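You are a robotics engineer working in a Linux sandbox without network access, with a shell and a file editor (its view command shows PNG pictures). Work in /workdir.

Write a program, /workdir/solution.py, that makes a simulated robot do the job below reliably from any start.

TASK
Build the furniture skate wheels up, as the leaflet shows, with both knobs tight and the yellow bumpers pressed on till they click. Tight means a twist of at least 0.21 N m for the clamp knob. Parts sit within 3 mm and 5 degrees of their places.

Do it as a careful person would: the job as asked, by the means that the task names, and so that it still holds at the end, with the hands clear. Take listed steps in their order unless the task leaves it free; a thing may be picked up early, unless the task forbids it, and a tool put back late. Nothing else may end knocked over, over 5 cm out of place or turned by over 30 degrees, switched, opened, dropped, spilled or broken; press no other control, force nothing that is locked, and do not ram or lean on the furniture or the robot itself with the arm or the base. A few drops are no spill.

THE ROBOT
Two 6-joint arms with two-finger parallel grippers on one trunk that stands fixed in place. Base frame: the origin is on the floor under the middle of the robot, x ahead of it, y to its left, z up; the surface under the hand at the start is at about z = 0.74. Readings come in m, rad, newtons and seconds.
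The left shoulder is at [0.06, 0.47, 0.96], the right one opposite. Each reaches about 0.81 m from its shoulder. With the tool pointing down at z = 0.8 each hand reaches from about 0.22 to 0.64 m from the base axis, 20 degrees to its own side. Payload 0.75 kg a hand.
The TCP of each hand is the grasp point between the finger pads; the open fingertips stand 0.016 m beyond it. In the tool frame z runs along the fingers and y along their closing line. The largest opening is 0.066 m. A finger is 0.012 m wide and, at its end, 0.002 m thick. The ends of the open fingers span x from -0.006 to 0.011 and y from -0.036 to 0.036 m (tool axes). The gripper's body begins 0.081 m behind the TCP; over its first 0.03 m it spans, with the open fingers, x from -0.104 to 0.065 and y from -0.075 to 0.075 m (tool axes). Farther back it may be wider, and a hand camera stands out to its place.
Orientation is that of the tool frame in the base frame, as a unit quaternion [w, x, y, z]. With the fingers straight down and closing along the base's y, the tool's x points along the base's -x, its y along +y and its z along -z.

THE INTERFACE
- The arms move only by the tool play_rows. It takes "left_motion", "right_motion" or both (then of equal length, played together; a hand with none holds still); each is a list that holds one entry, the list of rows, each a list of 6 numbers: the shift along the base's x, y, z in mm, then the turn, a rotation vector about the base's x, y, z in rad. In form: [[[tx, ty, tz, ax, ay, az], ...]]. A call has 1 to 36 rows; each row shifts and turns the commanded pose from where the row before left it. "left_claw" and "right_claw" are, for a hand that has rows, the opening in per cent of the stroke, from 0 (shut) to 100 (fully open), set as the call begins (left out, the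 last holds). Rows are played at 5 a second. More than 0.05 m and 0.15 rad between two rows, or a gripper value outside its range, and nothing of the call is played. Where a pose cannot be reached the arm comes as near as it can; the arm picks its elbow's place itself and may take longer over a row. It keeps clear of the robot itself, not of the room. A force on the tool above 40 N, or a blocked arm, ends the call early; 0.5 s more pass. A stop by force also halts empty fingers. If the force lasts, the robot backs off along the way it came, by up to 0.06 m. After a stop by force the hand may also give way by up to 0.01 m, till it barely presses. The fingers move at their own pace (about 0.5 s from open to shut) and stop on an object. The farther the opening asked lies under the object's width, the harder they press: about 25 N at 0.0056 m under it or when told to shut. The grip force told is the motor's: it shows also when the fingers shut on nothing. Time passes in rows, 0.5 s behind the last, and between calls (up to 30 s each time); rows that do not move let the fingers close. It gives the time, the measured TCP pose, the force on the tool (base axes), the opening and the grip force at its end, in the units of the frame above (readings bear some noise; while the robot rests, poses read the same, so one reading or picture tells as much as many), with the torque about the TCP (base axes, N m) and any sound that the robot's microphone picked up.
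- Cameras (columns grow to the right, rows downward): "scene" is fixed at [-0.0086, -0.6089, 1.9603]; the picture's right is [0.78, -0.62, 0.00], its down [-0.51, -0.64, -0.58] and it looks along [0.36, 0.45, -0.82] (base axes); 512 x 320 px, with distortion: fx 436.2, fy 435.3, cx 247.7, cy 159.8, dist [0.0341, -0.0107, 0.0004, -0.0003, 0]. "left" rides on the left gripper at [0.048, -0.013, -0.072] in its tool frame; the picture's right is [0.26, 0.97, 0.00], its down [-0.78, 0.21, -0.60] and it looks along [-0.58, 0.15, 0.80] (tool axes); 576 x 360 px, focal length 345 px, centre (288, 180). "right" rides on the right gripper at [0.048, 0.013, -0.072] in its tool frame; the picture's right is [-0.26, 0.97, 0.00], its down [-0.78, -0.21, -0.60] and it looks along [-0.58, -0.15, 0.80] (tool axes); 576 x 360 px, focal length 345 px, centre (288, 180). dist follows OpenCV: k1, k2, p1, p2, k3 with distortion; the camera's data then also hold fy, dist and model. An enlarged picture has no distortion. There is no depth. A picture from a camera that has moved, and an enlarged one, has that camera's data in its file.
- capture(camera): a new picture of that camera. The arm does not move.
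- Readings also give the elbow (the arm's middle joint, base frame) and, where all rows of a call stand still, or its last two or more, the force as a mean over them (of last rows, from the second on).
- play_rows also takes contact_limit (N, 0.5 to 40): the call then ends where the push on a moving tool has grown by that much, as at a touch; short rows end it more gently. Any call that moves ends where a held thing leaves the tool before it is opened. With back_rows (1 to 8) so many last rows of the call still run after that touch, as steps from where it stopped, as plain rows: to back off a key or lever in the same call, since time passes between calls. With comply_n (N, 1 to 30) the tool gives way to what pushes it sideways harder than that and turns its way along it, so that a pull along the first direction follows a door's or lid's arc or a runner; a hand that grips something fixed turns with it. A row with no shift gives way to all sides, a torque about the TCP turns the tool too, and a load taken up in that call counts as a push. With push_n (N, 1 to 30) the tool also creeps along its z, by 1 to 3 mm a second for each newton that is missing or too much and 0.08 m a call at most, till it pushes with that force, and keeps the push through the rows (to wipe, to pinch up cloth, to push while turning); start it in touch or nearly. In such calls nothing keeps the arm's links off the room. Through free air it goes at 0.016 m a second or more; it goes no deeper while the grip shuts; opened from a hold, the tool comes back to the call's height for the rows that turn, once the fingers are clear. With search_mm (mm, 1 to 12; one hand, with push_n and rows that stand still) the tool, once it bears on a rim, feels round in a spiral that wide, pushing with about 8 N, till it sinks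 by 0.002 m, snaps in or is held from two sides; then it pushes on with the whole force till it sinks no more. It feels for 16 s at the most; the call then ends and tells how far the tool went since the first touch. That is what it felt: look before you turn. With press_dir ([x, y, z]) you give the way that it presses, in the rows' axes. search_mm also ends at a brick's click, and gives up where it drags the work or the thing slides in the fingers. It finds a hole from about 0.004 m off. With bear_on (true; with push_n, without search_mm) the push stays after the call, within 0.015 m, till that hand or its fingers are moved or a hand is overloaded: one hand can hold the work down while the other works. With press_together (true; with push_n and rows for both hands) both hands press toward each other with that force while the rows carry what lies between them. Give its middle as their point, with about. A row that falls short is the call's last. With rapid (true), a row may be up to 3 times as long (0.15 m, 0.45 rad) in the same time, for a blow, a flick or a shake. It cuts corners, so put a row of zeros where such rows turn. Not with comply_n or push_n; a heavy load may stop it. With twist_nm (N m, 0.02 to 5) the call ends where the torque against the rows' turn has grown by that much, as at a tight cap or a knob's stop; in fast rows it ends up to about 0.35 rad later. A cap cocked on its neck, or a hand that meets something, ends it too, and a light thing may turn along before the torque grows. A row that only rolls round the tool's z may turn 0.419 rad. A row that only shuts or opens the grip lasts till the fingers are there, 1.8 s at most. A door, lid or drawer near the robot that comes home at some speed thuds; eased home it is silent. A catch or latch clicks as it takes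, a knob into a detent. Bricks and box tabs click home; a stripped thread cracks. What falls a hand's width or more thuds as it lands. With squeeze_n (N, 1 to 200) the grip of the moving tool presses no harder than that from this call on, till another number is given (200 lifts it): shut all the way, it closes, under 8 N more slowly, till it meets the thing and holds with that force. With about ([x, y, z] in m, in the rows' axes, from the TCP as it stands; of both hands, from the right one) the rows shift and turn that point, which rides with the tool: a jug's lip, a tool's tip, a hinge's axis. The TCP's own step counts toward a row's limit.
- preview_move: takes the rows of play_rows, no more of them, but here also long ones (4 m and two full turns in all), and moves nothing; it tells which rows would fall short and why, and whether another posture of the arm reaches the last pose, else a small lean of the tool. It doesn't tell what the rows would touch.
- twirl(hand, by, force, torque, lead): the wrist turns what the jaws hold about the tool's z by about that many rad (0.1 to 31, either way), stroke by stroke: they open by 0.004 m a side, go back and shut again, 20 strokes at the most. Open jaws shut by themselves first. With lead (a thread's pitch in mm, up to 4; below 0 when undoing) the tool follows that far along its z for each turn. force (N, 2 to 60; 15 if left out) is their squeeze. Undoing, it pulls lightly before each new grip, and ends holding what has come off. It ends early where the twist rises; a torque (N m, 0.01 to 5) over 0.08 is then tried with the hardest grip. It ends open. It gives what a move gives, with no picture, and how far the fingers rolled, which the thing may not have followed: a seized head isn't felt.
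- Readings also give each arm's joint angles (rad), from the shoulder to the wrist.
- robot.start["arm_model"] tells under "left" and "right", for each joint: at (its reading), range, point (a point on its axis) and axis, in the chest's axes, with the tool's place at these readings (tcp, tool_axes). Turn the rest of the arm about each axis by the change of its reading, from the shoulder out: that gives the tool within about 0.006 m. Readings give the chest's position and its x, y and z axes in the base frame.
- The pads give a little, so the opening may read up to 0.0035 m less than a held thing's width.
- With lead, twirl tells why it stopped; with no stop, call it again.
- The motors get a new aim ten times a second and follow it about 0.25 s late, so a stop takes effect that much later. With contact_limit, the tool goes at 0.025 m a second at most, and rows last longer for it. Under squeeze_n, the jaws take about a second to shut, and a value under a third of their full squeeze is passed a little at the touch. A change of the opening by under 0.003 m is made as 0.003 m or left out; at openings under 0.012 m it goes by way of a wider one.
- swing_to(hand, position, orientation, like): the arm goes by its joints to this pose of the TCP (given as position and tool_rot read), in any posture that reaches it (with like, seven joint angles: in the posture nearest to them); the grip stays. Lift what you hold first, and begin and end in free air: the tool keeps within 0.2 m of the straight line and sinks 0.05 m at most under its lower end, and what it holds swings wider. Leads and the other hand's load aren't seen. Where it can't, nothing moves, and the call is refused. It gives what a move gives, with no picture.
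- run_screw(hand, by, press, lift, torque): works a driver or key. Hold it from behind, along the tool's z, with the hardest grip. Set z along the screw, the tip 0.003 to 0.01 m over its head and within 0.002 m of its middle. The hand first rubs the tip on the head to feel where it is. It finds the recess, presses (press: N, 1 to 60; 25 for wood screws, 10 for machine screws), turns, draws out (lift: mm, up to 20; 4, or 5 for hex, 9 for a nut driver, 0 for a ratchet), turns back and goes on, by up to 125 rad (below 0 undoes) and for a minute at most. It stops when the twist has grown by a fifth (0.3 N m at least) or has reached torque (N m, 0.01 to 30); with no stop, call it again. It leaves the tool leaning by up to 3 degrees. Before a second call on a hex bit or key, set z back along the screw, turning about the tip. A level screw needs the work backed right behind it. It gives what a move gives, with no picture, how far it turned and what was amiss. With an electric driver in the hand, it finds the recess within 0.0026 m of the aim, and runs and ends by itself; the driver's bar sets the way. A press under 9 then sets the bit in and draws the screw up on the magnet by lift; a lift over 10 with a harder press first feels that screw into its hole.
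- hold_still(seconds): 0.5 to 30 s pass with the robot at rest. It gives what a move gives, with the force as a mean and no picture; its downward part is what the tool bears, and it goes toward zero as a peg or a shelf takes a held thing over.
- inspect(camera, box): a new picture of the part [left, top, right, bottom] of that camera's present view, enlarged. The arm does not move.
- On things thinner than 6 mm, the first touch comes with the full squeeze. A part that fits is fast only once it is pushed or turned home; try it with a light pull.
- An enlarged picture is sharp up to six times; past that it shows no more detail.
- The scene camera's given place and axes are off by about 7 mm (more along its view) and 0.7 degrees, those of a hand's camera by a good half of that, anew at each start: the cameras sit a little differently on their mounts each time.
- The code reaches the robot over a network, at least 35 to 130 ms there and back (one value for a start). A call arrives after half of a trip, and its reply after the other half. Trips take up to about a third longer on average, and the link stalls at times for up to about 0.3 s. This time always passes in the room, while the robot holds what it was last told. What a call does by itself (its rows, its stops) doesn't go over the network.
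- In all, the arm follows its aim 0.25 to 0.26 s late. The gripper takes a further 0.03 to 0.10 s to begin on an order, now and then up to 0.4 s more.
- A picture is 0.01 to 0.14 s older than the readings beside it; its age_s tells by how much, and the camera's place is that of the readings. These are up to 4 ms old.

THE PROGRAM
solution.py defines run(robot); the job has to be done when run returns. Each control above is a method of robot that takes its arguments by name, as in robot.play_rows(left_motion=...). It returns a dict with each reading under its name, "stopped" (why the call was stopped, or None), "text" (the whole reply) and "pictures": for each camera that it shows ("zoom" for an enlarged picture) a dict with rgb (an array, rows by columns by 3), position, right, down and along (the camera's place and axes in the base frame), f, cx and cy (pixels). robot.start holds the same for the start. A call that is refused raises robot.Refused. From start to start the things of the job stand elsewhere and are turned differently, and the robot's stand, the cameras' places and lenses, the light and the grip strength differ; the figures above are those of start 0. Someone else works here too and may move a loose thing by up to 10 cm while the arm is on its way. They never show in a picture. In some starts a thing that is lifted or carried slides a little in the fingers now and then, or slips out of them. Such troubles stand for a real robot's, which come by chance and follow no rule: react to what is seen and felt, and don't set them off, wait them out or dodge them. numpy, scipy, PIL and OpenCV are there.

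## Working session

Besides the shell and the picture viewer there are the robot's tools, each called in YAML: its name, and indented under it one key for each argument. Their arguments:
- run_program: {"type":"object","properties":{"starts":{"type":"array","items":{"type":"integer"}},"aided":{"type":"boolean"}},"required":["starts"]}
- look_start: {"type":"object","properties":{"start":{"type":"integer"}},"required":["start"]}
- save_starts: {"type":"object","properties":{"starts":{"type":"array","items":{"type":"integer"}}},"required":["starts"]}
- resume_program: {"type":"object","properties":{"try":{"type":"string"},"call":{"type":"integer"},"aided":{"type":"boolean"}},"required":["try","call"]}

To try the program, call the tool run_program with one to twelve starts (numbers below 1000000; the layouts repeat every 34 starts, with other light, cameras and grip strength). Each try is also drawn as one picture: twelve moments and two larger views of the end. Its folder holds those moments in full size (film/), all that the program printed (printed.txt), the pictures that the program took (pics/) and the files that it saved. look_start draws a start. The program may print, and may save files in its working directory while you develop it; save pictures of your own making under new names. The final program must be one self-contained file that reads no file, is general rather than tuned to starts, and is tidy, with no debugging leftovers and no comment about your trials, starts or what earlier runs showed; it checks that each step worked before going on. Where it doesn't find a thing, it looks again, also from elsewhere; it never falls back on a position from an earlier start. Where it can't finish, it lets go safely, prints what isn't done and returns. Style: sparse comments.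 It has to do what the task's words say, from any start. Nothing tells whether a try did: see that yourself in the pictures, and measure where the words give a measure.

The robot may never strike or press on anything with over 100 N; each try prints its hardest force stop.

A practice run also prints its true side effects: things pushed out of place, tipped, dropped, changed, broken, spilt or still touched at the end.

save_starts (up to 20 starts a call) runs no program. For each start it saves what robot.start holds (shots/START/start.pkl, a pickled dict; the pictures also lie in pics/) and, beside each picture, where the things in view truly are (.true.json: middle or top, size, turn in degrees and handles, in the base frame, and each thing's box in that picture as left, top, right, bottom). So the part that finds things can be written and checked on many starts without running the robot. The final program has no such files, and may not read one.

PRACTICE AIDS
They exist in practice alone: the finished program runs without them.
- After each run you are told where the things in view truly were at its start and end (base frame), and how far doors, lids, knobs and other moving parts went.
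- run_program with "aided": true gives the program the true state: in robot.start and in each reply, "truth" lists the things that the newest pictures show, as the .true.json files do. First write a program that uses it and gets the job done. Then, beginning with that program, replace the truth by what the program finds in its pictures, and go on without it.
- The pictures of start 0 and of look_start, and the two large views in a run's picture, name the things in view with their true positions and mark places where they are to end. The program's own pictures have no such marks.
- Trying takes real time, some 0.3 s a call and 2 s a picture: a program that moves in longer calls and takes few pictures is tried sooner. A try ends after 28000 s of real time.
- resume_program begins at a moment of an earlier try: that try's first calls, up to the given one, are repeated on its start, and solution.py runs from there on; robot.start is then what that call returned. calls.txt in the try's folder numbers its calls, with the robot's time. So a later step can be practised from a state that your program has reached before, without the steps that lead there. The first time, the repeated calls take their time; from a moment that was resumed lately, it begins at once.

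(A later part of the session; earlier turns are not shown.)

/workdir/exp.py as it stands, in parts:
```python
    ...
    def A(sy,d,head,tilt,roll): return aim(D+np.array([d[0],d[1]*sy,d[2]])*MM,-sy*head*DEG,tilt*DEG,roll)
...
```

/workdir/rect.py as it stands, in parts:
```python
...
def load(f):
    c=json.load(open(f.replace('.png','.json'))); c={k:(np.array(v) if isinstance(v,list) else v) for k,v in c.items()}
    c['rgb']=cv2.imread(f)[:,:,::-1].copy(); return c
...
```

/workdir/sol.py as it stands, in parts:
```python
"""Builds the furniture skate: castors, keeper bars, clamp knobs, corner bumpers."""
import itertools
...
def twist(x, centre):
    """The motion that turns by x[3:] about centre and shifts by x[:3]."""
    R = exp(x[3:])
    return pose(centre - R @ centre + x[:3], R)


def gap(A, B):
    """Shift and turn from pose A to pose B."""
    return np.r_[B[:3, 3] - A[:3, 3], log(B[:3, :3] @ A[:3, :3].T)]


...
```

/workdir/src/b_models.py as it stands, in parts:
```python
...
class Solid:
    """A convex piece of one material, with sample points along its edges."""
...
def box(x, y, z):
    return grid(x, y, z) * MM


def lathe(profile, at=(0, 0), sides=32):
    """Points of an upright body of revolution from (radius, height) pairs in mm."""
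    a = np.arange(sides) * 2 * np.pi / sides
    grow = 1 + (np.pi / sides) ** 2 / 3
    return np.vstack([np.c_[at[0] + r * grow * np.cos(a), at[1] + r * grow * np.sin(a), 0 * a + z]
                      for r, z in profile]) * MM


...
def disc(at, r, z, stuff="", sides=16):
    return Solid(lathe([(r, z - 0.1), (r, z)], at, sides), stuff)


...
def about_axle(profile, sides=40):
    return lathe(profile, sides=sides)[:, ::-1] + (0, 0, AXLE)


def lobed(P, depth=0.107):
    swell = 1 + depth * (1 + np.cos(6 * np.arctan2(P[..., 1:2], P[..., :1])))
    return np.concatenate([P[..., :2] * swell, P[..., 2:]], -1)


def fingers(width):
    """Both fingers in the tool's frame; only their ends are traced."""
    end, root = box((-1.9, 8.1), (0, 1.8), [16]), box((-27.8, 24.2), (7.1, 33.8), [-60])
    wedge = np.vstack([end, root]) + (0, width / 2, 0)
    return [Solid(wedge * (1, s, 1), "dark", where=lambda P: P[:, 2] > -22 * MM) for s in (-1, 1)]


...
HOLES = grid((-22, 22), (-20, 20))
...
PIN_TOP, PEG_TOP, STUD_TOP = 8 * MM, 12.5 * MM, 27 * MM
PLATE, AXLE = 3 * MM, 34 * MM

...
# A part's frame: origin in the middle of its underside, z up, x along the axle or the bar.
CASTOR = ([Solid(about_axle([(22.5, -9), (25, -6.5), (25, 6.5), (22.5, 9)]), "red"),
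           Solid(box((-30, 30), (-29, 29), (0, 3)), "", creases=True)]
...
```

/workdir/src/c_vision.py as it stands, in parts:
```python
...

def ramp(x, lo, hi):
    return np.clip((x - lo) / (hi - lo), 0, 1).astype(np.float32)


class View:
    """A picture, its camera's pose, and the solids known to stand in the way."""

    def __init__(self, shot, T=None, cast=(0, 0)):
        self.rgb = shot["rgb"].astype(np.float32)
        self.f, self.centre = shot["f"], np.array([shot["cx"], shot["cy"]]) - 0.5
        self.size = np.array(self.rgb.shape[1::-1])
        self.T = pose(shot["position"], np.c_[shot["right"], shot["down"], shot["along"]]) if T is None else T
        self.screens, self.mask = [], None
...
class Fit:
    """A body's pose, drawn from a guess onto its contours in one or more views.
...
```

View /workdir/v/m.png

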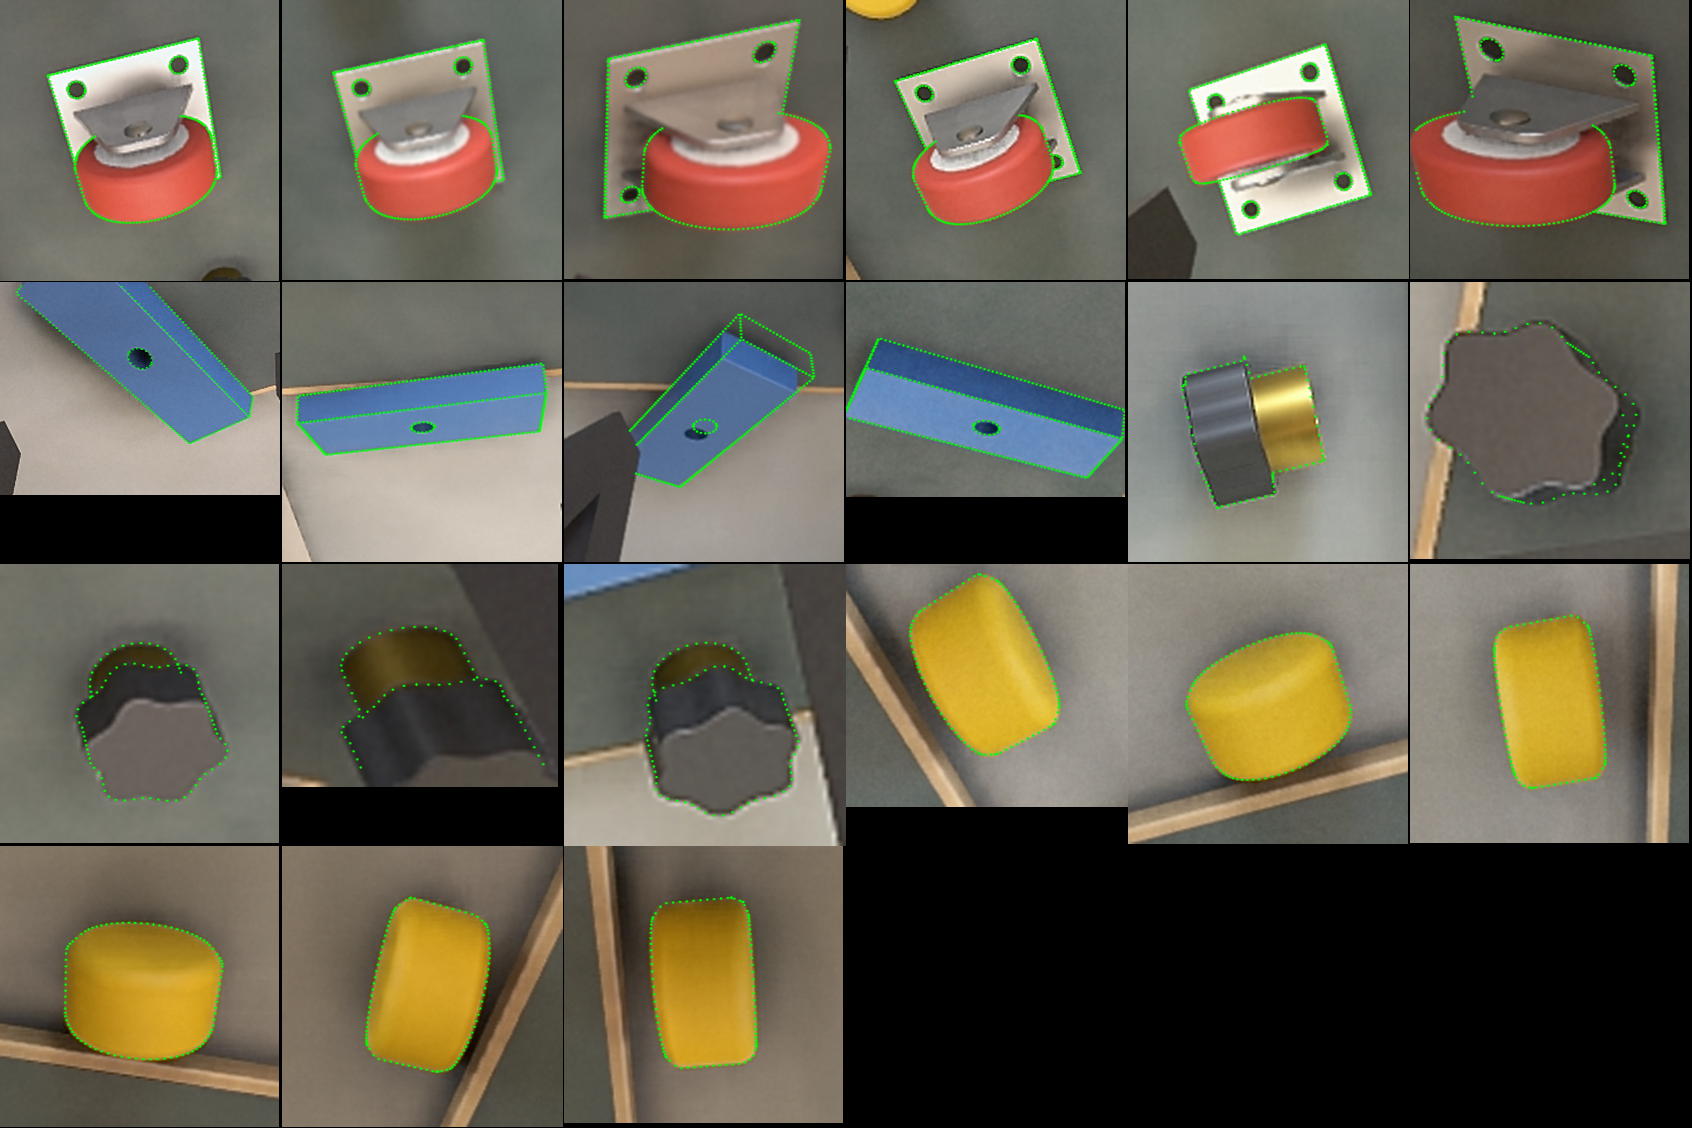

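```bash
cd /workdir; cat > src/a_base.py <<'EOF'
"""Builds the furniture skate: castors, keeper bars, clamp knobs, corner bumpers."""
import cv2
import numpy as np
from scipy import ndimage
from scipy.spatial import ConvexHull
from scipy.spatial.transform import Rotation

MM = 0.001
DEG = np.pi / 180
UP = np.array([0.0, 0.0, 1.0])
HANDS = ("left", "right")


class Setback(Exception):
    """A step did not work; it may be tried again."""


# ---------------------------------------------------------------- geometry

def norm(v):
    return np.linalg.norm(v, axis=-1)


def unit(v):
    return v / norm(v)[..., None]


def exp(w):
    return Rotation.from_rotvec(w).as_matrix()


def log(R):
    return Rotation.from_matrix(R).as_rotvec()


def flip(R):
    return np.swapaxes(R, -1, -2)


def rot(axis, a):
    i, j = (axis + 1) % 3, (axis + 2) % 3
    R = np.zeros(np.shape(a) + (3, 3))
    R[..., axis, axis] = 1
    R[..., i, i] = R[..., j, j] = np.cos(a)
    R[..., j, i], R[..., i, j] = np.sin(a), -np.sin(a)
    return R


def pose(p=(0, 0, 0), R=np.eye(3)):
    T = np.zeros(np.broadcast_shapes(np.shape(p)[:-1], np.shape(R)[:-2]) + (4, 4))
    T[..., :3, :3], T[..., :3, 3], T[..., 3, 3] = R, p, 1
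    return T


def inv(T):
    return np.linalg.inv(T)


def apply(T, P):
    """Points moved by one pose or by each of a stack of poses."""
    shift = T[..., :3, 3] if np.ndim(P) == 1 else T[..., None, :3, 3]
    return np.asarray(P, float) @ flip(T[..., :3, :3]) + shift


def about(R, centre):
    return pose(centre - R @ centre, R)


def twist(x, centre):
    """The motion that turns by x[3:] about centre and shifts by x[:3]."""
    return pose(x[:3]) @ about(exp(x[3:]), centre)


def gap(A, B):
    """Shift and turn from pose A to pose B."""
    return np.concatenate([B[..., :3, 3] - A[..., :3, 3], log(B[..., :3, :3] @ flip(A[..., :3, :3]))], -1)


def nudged(T, d):
    return pose(T[..., :3, 3] + d[..., :3], exp(d[..., 3:]) @ T[..., :3, :3])


def between(A, B, n):
    return nudged(A, np.outer(np.linspace(0, 1, n + 1), gap(A, B)))


def raised(T, dz):
    return pose(np.multiply.outer(dz, UP)) @ T


def wrap(a, period=2 * np.pi):
    return (a + period / 2) % period - period / 2


def yaw_of(T):
    return np.arctan2(T[1, 0] - T[0, 1], T[0, 0] + T[1, 1])


def lean_of(T):
    return np.arccos(np.clip(T[2, 2], -1, 1))


def spread(shift, turn, R=np.eye(3)):
    """A pose covariance from standard deviations along the axes R."""
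    axes = np.kron(np.eye(2), R)
    return axes @ np.diag(np.r_[np.broadcast_to(shift, 3), np.broadcast_to(turn, 3)] ** 2) @ axes.T


def grid(*axes):
    return np.stack(np.meshgrid(*axes, indexing="ij"), -1).reshape(-1, len(axes))


def ramp(x, lo, hi):
    return np.clip((x - lo) / (hi - lo), 0, 1)
EOF
python3 - <<'EOF'
s=open('/workdir/src/c_vision.py').read()
a=s.index('def ramp('); b=s.index('class View')
s=s[:a]+s[b:]
open('/workdir/src/c_vision.py','w').write(s)
s=open('/workdir/src/b_models.py').read()
s=s.replace("PLATE, AXLE = 3 * MM, 34 * MM","PLATE, AXLE = 2 * MM, 34 * MM")
a=s.index("CASTOR = (")
s=s[:a]+'''CASTOR = ([Solid(about_axle([(22.4, -8.8), (24.1, -8.1), (24.85, -6.4), (24.85, 6.4), (24.1, 8.1), (22.4, 8.8)]), "red"),
           Solid(box((-30, 30), (-29, 29), (2, 2.1)), "")]
          + [disc(at, 3.35, 2.15) for at in HOLES]
          + [Solid(np.vstack([box((s * 11, s * 13.5), (-24, 24), [2]), box((s * 11, s * 13.5), (-11, 11), [43])]),
                   "", traced=False) for s in (-1, 1)]
          + [Solid(box((-29, 29), (-28, 28), (0, 1)), "", 50 * MM, traced=False)])
BAR = [Solid(box((-46, 46), (-16, 16), (0.2, 11.8)), "blue", creases=True), disc((0, 0), 4.6, 11.85)]
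KNOB = [Solid(lathe([(13.2, 12.5), (13.2, 26)], sides=48), "black", warp=lobed),
        Solid(lathe([(10.5, 0), (10.5, 12.5)]), "yellow")]
BUMPER = [Solid(lathe([(15.1, 0), (17.5, 2.3), (17.5, 16.7), (16.5, 19.1), (14.1, 20.1)]), "yellow")]

# What stands round the board: the leaflet, the wall, and odds and ends beyond both ends.
AROUND = [Solid(points, "", 1.0, traced=False) for points in (
    np.vstack([box((165, 300), (-180, 180), [-32]), box((260, 300), (-180, 180), [260])]),
    box((290, 330), (-900, 900), (-32, 500)),
    box((-300, 300), (540, 800), (-32, 20)), box((-300, 300), (-800, -540), (-32, 20)))]


def surface(corners, step):
    """Points all over a box or wedge, given by its corners in the order of box()."""
    c = corners.reshape(2, 2, 2, 3)
    ticks = [np.linspace(0, 1, int(norm(np.diff(c, axis=k)).max() / step) + 2) for k in range(3)]
    u = grid(*ticks)
    u = u[((u == 0) | (u == 1)).any(1)]
    w = np.stack([1 - u, u], -1)
    return np.einsum("ni,nj,nk,ijkd->nd", w[:, 0], w[:, 1], w[:, 2], c)


def finger_wedge(far, near):
    """The corners of the part of a shut finger between two places along the tool's z."""
    end, root = box((-1.9, 8.1), (0, 1.8), [16]), box((-27.8, 24.2), (7.1, 33.8), [-60])
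    return np.stack([end + (root - end) * (16 - z) / 76 for z in (far, near)], 1).reshape(-1, 3)


FINGER = np.vstack([surface(finger_wedge(16, -14), 6 * MM), surface(finger_wedge(-20, -62), 13 * MM)])
PALM = np.vstack([surface(box(*sides), 28 * MM) for sides in (
    ((-22, 22), (-75, 75), (-96, -72)), ((-30, 30), (-35, 35), (-230, -100)),
    ((42, 68), (-28, 28), (-95, -70)), ((-115, -60), (-25, 25), (-140, -100)))])


def gripper(width):
    finger = FINGER + (0, width / 2, 0)
    return np.vstack([finger, finger * (1, -1, 1), PALM])
'''
s=s.replace('''    end, root = box((-1.9, 8.1), (0, 1.8), [16]), box((-27.8, 24.2), (7.1, 33.8), [-60])
    wedge = np.vstack([end, root]) + (0, width / 2, 0)
''','''    wedge = finger_wedge(16, -60) + (0, width / 2, 0)
''')
s=s.replace("depth=0.107","depth=0.1")
open('/workdir/src/b_models.py','w').write(s)
EOF
cat > src/d_kin.py <<'EOF'


# ---------------------------------------------------------------- arm

class Chain:
    """The kinematics of one arm. With all joints at zero it points straight up."""

    def __init__(self, model, chest):
        real = [i for i, axis in enumerate(model["axis"]) if norm(np.array(axis)) > 0.5]
        T, points, signs = np.eye(4), [], []
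        for i, k in zip(real, (2, 1, 1, 2, 1, 2)):
            point, axis = np.array(model["point"][i]), np.array(model["axis"][i])
            points.append(apply(T, point))
            signs.append(np.sign((T[:3, :3] @ axis)[k]))
            T = T @ about(exp(-model["at"][i] * unit(axis)), point)
        self.shoulder = points[1] + np.round(chest, 3)
        upper = (points[2] - points[1]) * (1, 0, 1)
        self.upper, self.kink = norm(upper), np.arctan2(upper[0], upper[2])
        self.fore = points[4][2] - points[2][2]
        self.hand = apply(T, model["tcp"])[2] - points[4][2]
        self.limits = np.sort(np.array(model["range"])[real] * np.array(signs)[:, None], axis=1)

    def frames(self, q):
        """The tool's pose, and a point on and the direction of each joint's axis."""
        a, b, c, d, e, f = np.moveaxis(q, -1, 0)
        R1 = rot(2, a)
        R3 = R1 @ rot(1, b + c)
        R5 = R3 @ rot(2, d) @ rot(1, e)
        elbow = self.shoulder + (R1 @ rot(1, b + self.kink))[..., 2] * self.upper
        wrist = elbow + R3[..., 2] * self.fore
        points = [self.shoulder, self.shoulder, elbow, wrist, wrist, wrist]
        axes = [UP, R1[..., 1], R1[..., 1], R3[..., 2], R5[..., 1], R5[..., 2]]
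        return pose(wrist + R5[..., 2] * self.hand, R5 @ rot(2, f)), points, axes

    def tool(self, q):
        return self.frames(q)[0]

    def jacobian(self, q):
        T, points, axes = self.frames(q)
        return np.c_[np.cross(axes, T[:3, 3] - np.array(points)), axes].T

    def joints(self, T):
        """The joint angles for a tool pose; beyond its reach the arm is stretched toward it."""
        w = T[..., :3, 3] - T[..., :3, 2] * self.hand - self.shoulder
        bend = np.arccos(np.clip((norm(w) ** 2 - self.upper ** 2 - self.fore ** 2) / (2 * self.upper * self.fore), -1, 1))
        waist = np.arctan2(w[..., 1], w[..., 0])
        slope = (np.arctan2(norm(w[..., :2]), w[..., 2])
                 - np.arctan2(self.fore * np.sin(bend), self.upper + self.fore * np.cos(bend)))
        M = flip(rot(2, waist) @ rot(1, slope + bend)) @ T[..., :3, :3]
        return np.stack([waist, slope - self.kink, bend + self.kink, np.arctan2(M[..., 1, 2], M[..., 0, 2]),
                         np.arccos(np.clip(M[..., 2, 2], -1, 1)), np.arctan2(M[..., 2, 1], -M[..., 2, 0])], -1)


def aim(p, heading, tilt):
    """A tool pose that leans by tilt toward heading, with the camera on its upper side."""
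    return pose(p, rot(2, heading) @ rot(1, np.pi - tilt) @ rot(2, np.pi))


class Arm:
    """One arm with its hand and camera. Poses are true ones, in the deck's frame.

    The joints lag behind their aim by their friction, so the aim is led ahead by as much.
    The readings' errors are learnt from where the bench shows in the pictures."""

    def __init__(self, robot, side, reading):
        self.robot, self.side, self.sign = robot, side, 1 if side == "left" else -1
        self.chain = Chain(reading["arm_model"][side], reading["chest position"])
        self.bounds = self.chain.limits + (0.04, -0.04)
        self.bounds[2:5, 0] = self.chain.kink + 0.24, -2.0, 0.2
        self.bounds[3, 1] = 2.0
        self.take(reading)
        self.command, self.offset = self.read, np.zeros(6)
        self.play, self.lead = np.array([2.5, 16, 10, 4, 4, 4]) / 1000, np.zeros(6)
        self.base, self.zero, self.tip = np.eye(4), np.zeros(6), np.eye(4)
        self.cov = np.diag(np.r_[0.01, 0.015, 0.02, 0.04, 0.04, 0.05, [2 * MM] * 3, [0.01] * 3,
                                 0.02, 0.02, 0.006, 0.003, 0.003, 0.04] ** 2)
        self.mount, self.cast, self.slip = None, np.zeros(2), np.eye(4)
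        self.load = np.zeros((0, 3))

    def take(self, reply):
        w, x, y, z = reply[self.side + "_tool_rot"]
        self.read = pose(reply[self.side + "_position"], Rotation.from_quat([x, y, z, w]).as_matrix())
        self.q = self.chain.joints(self.read)
        self.width = reply[self.side + "_gripper_width"]
        self.reply = reply

    def tool(self, q=None):
        return self.slip @ self.base @ self.chain.tool((self.q if q is None else q) + self.zero) @ self.tip

    def joints(self, T):
        return self.chain.joints(inv(self.slip @ self.base) @ T @ inv(self.tip)) - self.zero

    def spare(self, q):
        """How far the joints are from the bounds that they are kept within."""
        stretch = q[..., 2] + self.zero[2] - self.chain.kink - 0.15
        return np.minimum(np.minimum(q - self.bounds[:, 0], self.bounds[:, 1] - q).min(-1), stretch)

    def sensitivity(self):
        T, turn = self.tool(), np.kron(np.eye(2), self.base[:3, :3])
        lever = np.eye(6)
        lever[:3, 3:] = np.cross(np.eye(3), T[:3, 3]).T
        return np.c_[turn @ self.chain.jacobian(self.q + self.zero), np.kron(np.eye(2), T[:3, :3]), lever]

    def doubt(self):
        B = self.sensitivity()
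        return B @ self.cov @ B.T + spread(1.3 * MM, 0.009)

    def learn(self, T, cov):
        """Takes in the tool's pose as seen; what the model can't explain is kept as slip."""
        self.slip = np.eye(4)
        B, S = self.sensitivity(), self.doubt()
        gain = self.cov @ B.T @ inv(S)
        x = gain @ gap(self.tool(), T)
        self.cov = self.cov - gain @ (S - cov) @ gain.T
        self.zero, self.tip = self.zero + x[:6], self.tip @ twist(x[6:12], np.zeros(3))
        self.base = twist(x[12:], np.zeros(3)) @ self.base
        self.slip = T @ inv(self.tool())

    def call(self, rows, **options):
        reply = self.robot.play_rows(**{self.side + "_motion": [(rows * (1000, 1000, 1000, 1, 1, 1)).tolist()]}, **options)
        self.take(reply)
        return reply

    def claw(self, width):
        return {self.side + "_claw": float(np.clip(width / 0.066 * 100, 0, 100))}

    def grip(self, width, **options):
        self.call(np.zeros((1, 6)), **self.claw(width), **options)
        return self.width

    def follow(self, path, touching=False, **options):
        """Plays joint positions as rows. In free air, what is left of the lag is learnt."""
        rows, start, lead = [], self.q, self.lead
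        for before, q in zip(np.vstack([start, path]), path):
            self.lead = np.clip(self.lead + (q - before) / 0.002, -1, 1)
            goal = nudged(self.chain.tool(q + self.lead * self.play), self.offset)
            row = gap(self.command, goal)
            n = int(max(norm(row[:3]) / 0.049, norm(row[3:]) / 0.148)) + 1
            rows += [row / n] * n
            self.command = goal
        for part in np.array_split(np.array(rows), (len(rows) + 35) // 36):
            if self.call(part, **options)["stopped"]:
                self.lead = np.zeros(6)
                self.command = nudged(self.read, self.offset)
                return self.reply["stopped"]
        if not touching:
            turned = (abs(self.lead - lead) > 1.9) & (abs(path[-1] - start).max() < 0.2) & (self.play > 0.005)
            self.play = np.clip(self.play + turned * 0.25 * (path[-1] - self.q) * self.lead, 0.002, 0.03)
            self.offset = gap(self.chain.tool(self.q + self.lead * self.play), self.command)

    def trace(self, path, speed, **options):
        """Follows a dense joint path, eased at both ends; speed is in m per row."""
        tools = self.chain.tool(path)
        d = gap(tools[:-1], tools[1:])
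        effort = np.max([norm(d[:, :3]) / speed, norm(d[:, 3:]) / 0.135, abs(np.diff(path, axis=0)).max(1) / 0.25], 0)
        s = np.r_[0, np.cumsum(effort + 1e-9)]
        for n in range(1, 400):
            pace = np.minimum(np.minimum((np.arange(n) + 1) / 1.7, (n - np.arange(n)) / 2.8), 1)
            if pace.sum() >= s[-1]:
                break
        at = np.cumsum(pace) / pace.sum() * s[-1]
        return self.follow(np.stack([np.interp(at, s, q) for q in path.T], 1), **options)

    def posture(self, poses):
        """The joint path through poses, from the present joint angles on."""
        path = np.unwrap(np.vstack([self.q, self.joints(poses)]), axis=0)
        path[1:] = np.clip(path[1:], *(self.bounds + (-0.03, 0.03)).T)
        return path

    def line(self, T, speed=20 * MM, **options):
        return self.trace(self.posture(between(self.tool(), T, 12)[1:]), speed, **options)

    def settle(self, T, within=1.0 * MM, rise=1.5 * MM, tries=4):
        for _ in range(tries):
            miss = gap(self.tool(), T)
            if norm(miss[:2]) < within and abs(miss[2]) < rise and norm(miss[3:]) < 0.012:
                break
            self.line(T)

    def travel(self, T, clear=72 * MM, **options):
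        """Goes up, over everything on the bench, and down to T."""
        cloud = np.vstack([gripper(self.width), self.load])

        def lifted(poses):
            return raised(poses, np.maximum(clear - apply(poses, cloud)[..., 2].min(-1), 0))

        self.slip = np.eye(4)
        up = self.posture(between(self.tool(), lifted(self.tool()), 6))
        down = np.clip(self.joints(between(lifted(T), T, 6)), *(self.bounds + (-0.03, 0.03)).T)
        down = np.unwrap(down[::-1], axis=0)[::-1]
        across = np.linspace(up[-1], down[0], 40)
        across = across + wrap(self.joints(lifted(self.tool(across))) - across)
        stopped = self.trace(np.vstack([up, np.clip(across, *(self.bounds + (-0.03, 0.03)).T), down]), 38 * MM, **options)
        if stopped:
            raise Setback("the %s arm was stopped on its way: %s" % (self.side, stopped))

    def overview(self, p, height):
        """A pose from which the camera looks down on p."""
        to = p[:2] - apply(self.base, self.chain.shoulder)[:2]
        poses = aim(np.r_[p[:2], height - 0.085], np.arctan2(to[1], to[0]) + self.sign * 0.4, 35 * DEG)
        poses = pose(np.outer(np.arange(30) * -0.01, np.r_[unit(to), 0])) @ poses
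        return poses[np.argmax(self.spare(self.joints(poses)) > 0.02)]

    def shoot(self):
        shot = self.robot.capture(camera=self.side)["pictures"][self.side]
        return shot

    def view(self, shot):
        self.slip = np.eye(4)
        view = View(shot, self.tool() @ self.mount, self.cast)
        view.screens = [(fingers(self.width + 0.5 * MM), self.tool())]
        return view

    def calibrate(self, shot):
        """Finds the camera's place on the hand from the fingers in a picture."""
        view, pair = View(shot), fingers(self.width)
        fit = max((Fit([view], pair, self.read @ pose(UP * dz), spread(4 * MM, 0.004), view.T[:3, 3], (24, 12, 8, 5, 3))
                   for dz in (0, 5 * MM, -5 * MM)), key=lambda f: f.count)
        self.mount = inv(fit.T if fit.share > 0.4 else self.read) @ view.T
        return fit.share > 0.6
EOF
python3 -c "
import pickle
d=pickle.load(open('/workdir/shots/0/start.pkl','rb')); print(list(d)); print(d['arm_model']['left']['range'])"
```

```text
['stopped', 'text', 'time', 'left_position', 'left_tool_rot', 'left_force', 'left_wrist_torque', 'left_gripper_width', 'left_grip_force', 'left_joint angles', 'left_elbow', 'right_position', 'right_tool_rot', 'right_force', 'right_wrist_torque', 'right_gripper_width', 'right_grip_force', 'right_joint angles', 'right_elbow', 'chest position', 'chest axes', 'pictures', 'arm_model']
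[[-3.05433, 3.05433], [-1.81514, 1.22173], [0.0, 0.0], [0.03491, 3.10669], [-3.05433, 3.05433], [-1.8326, 2.19911], [-3.05433, 3.05433]]
```

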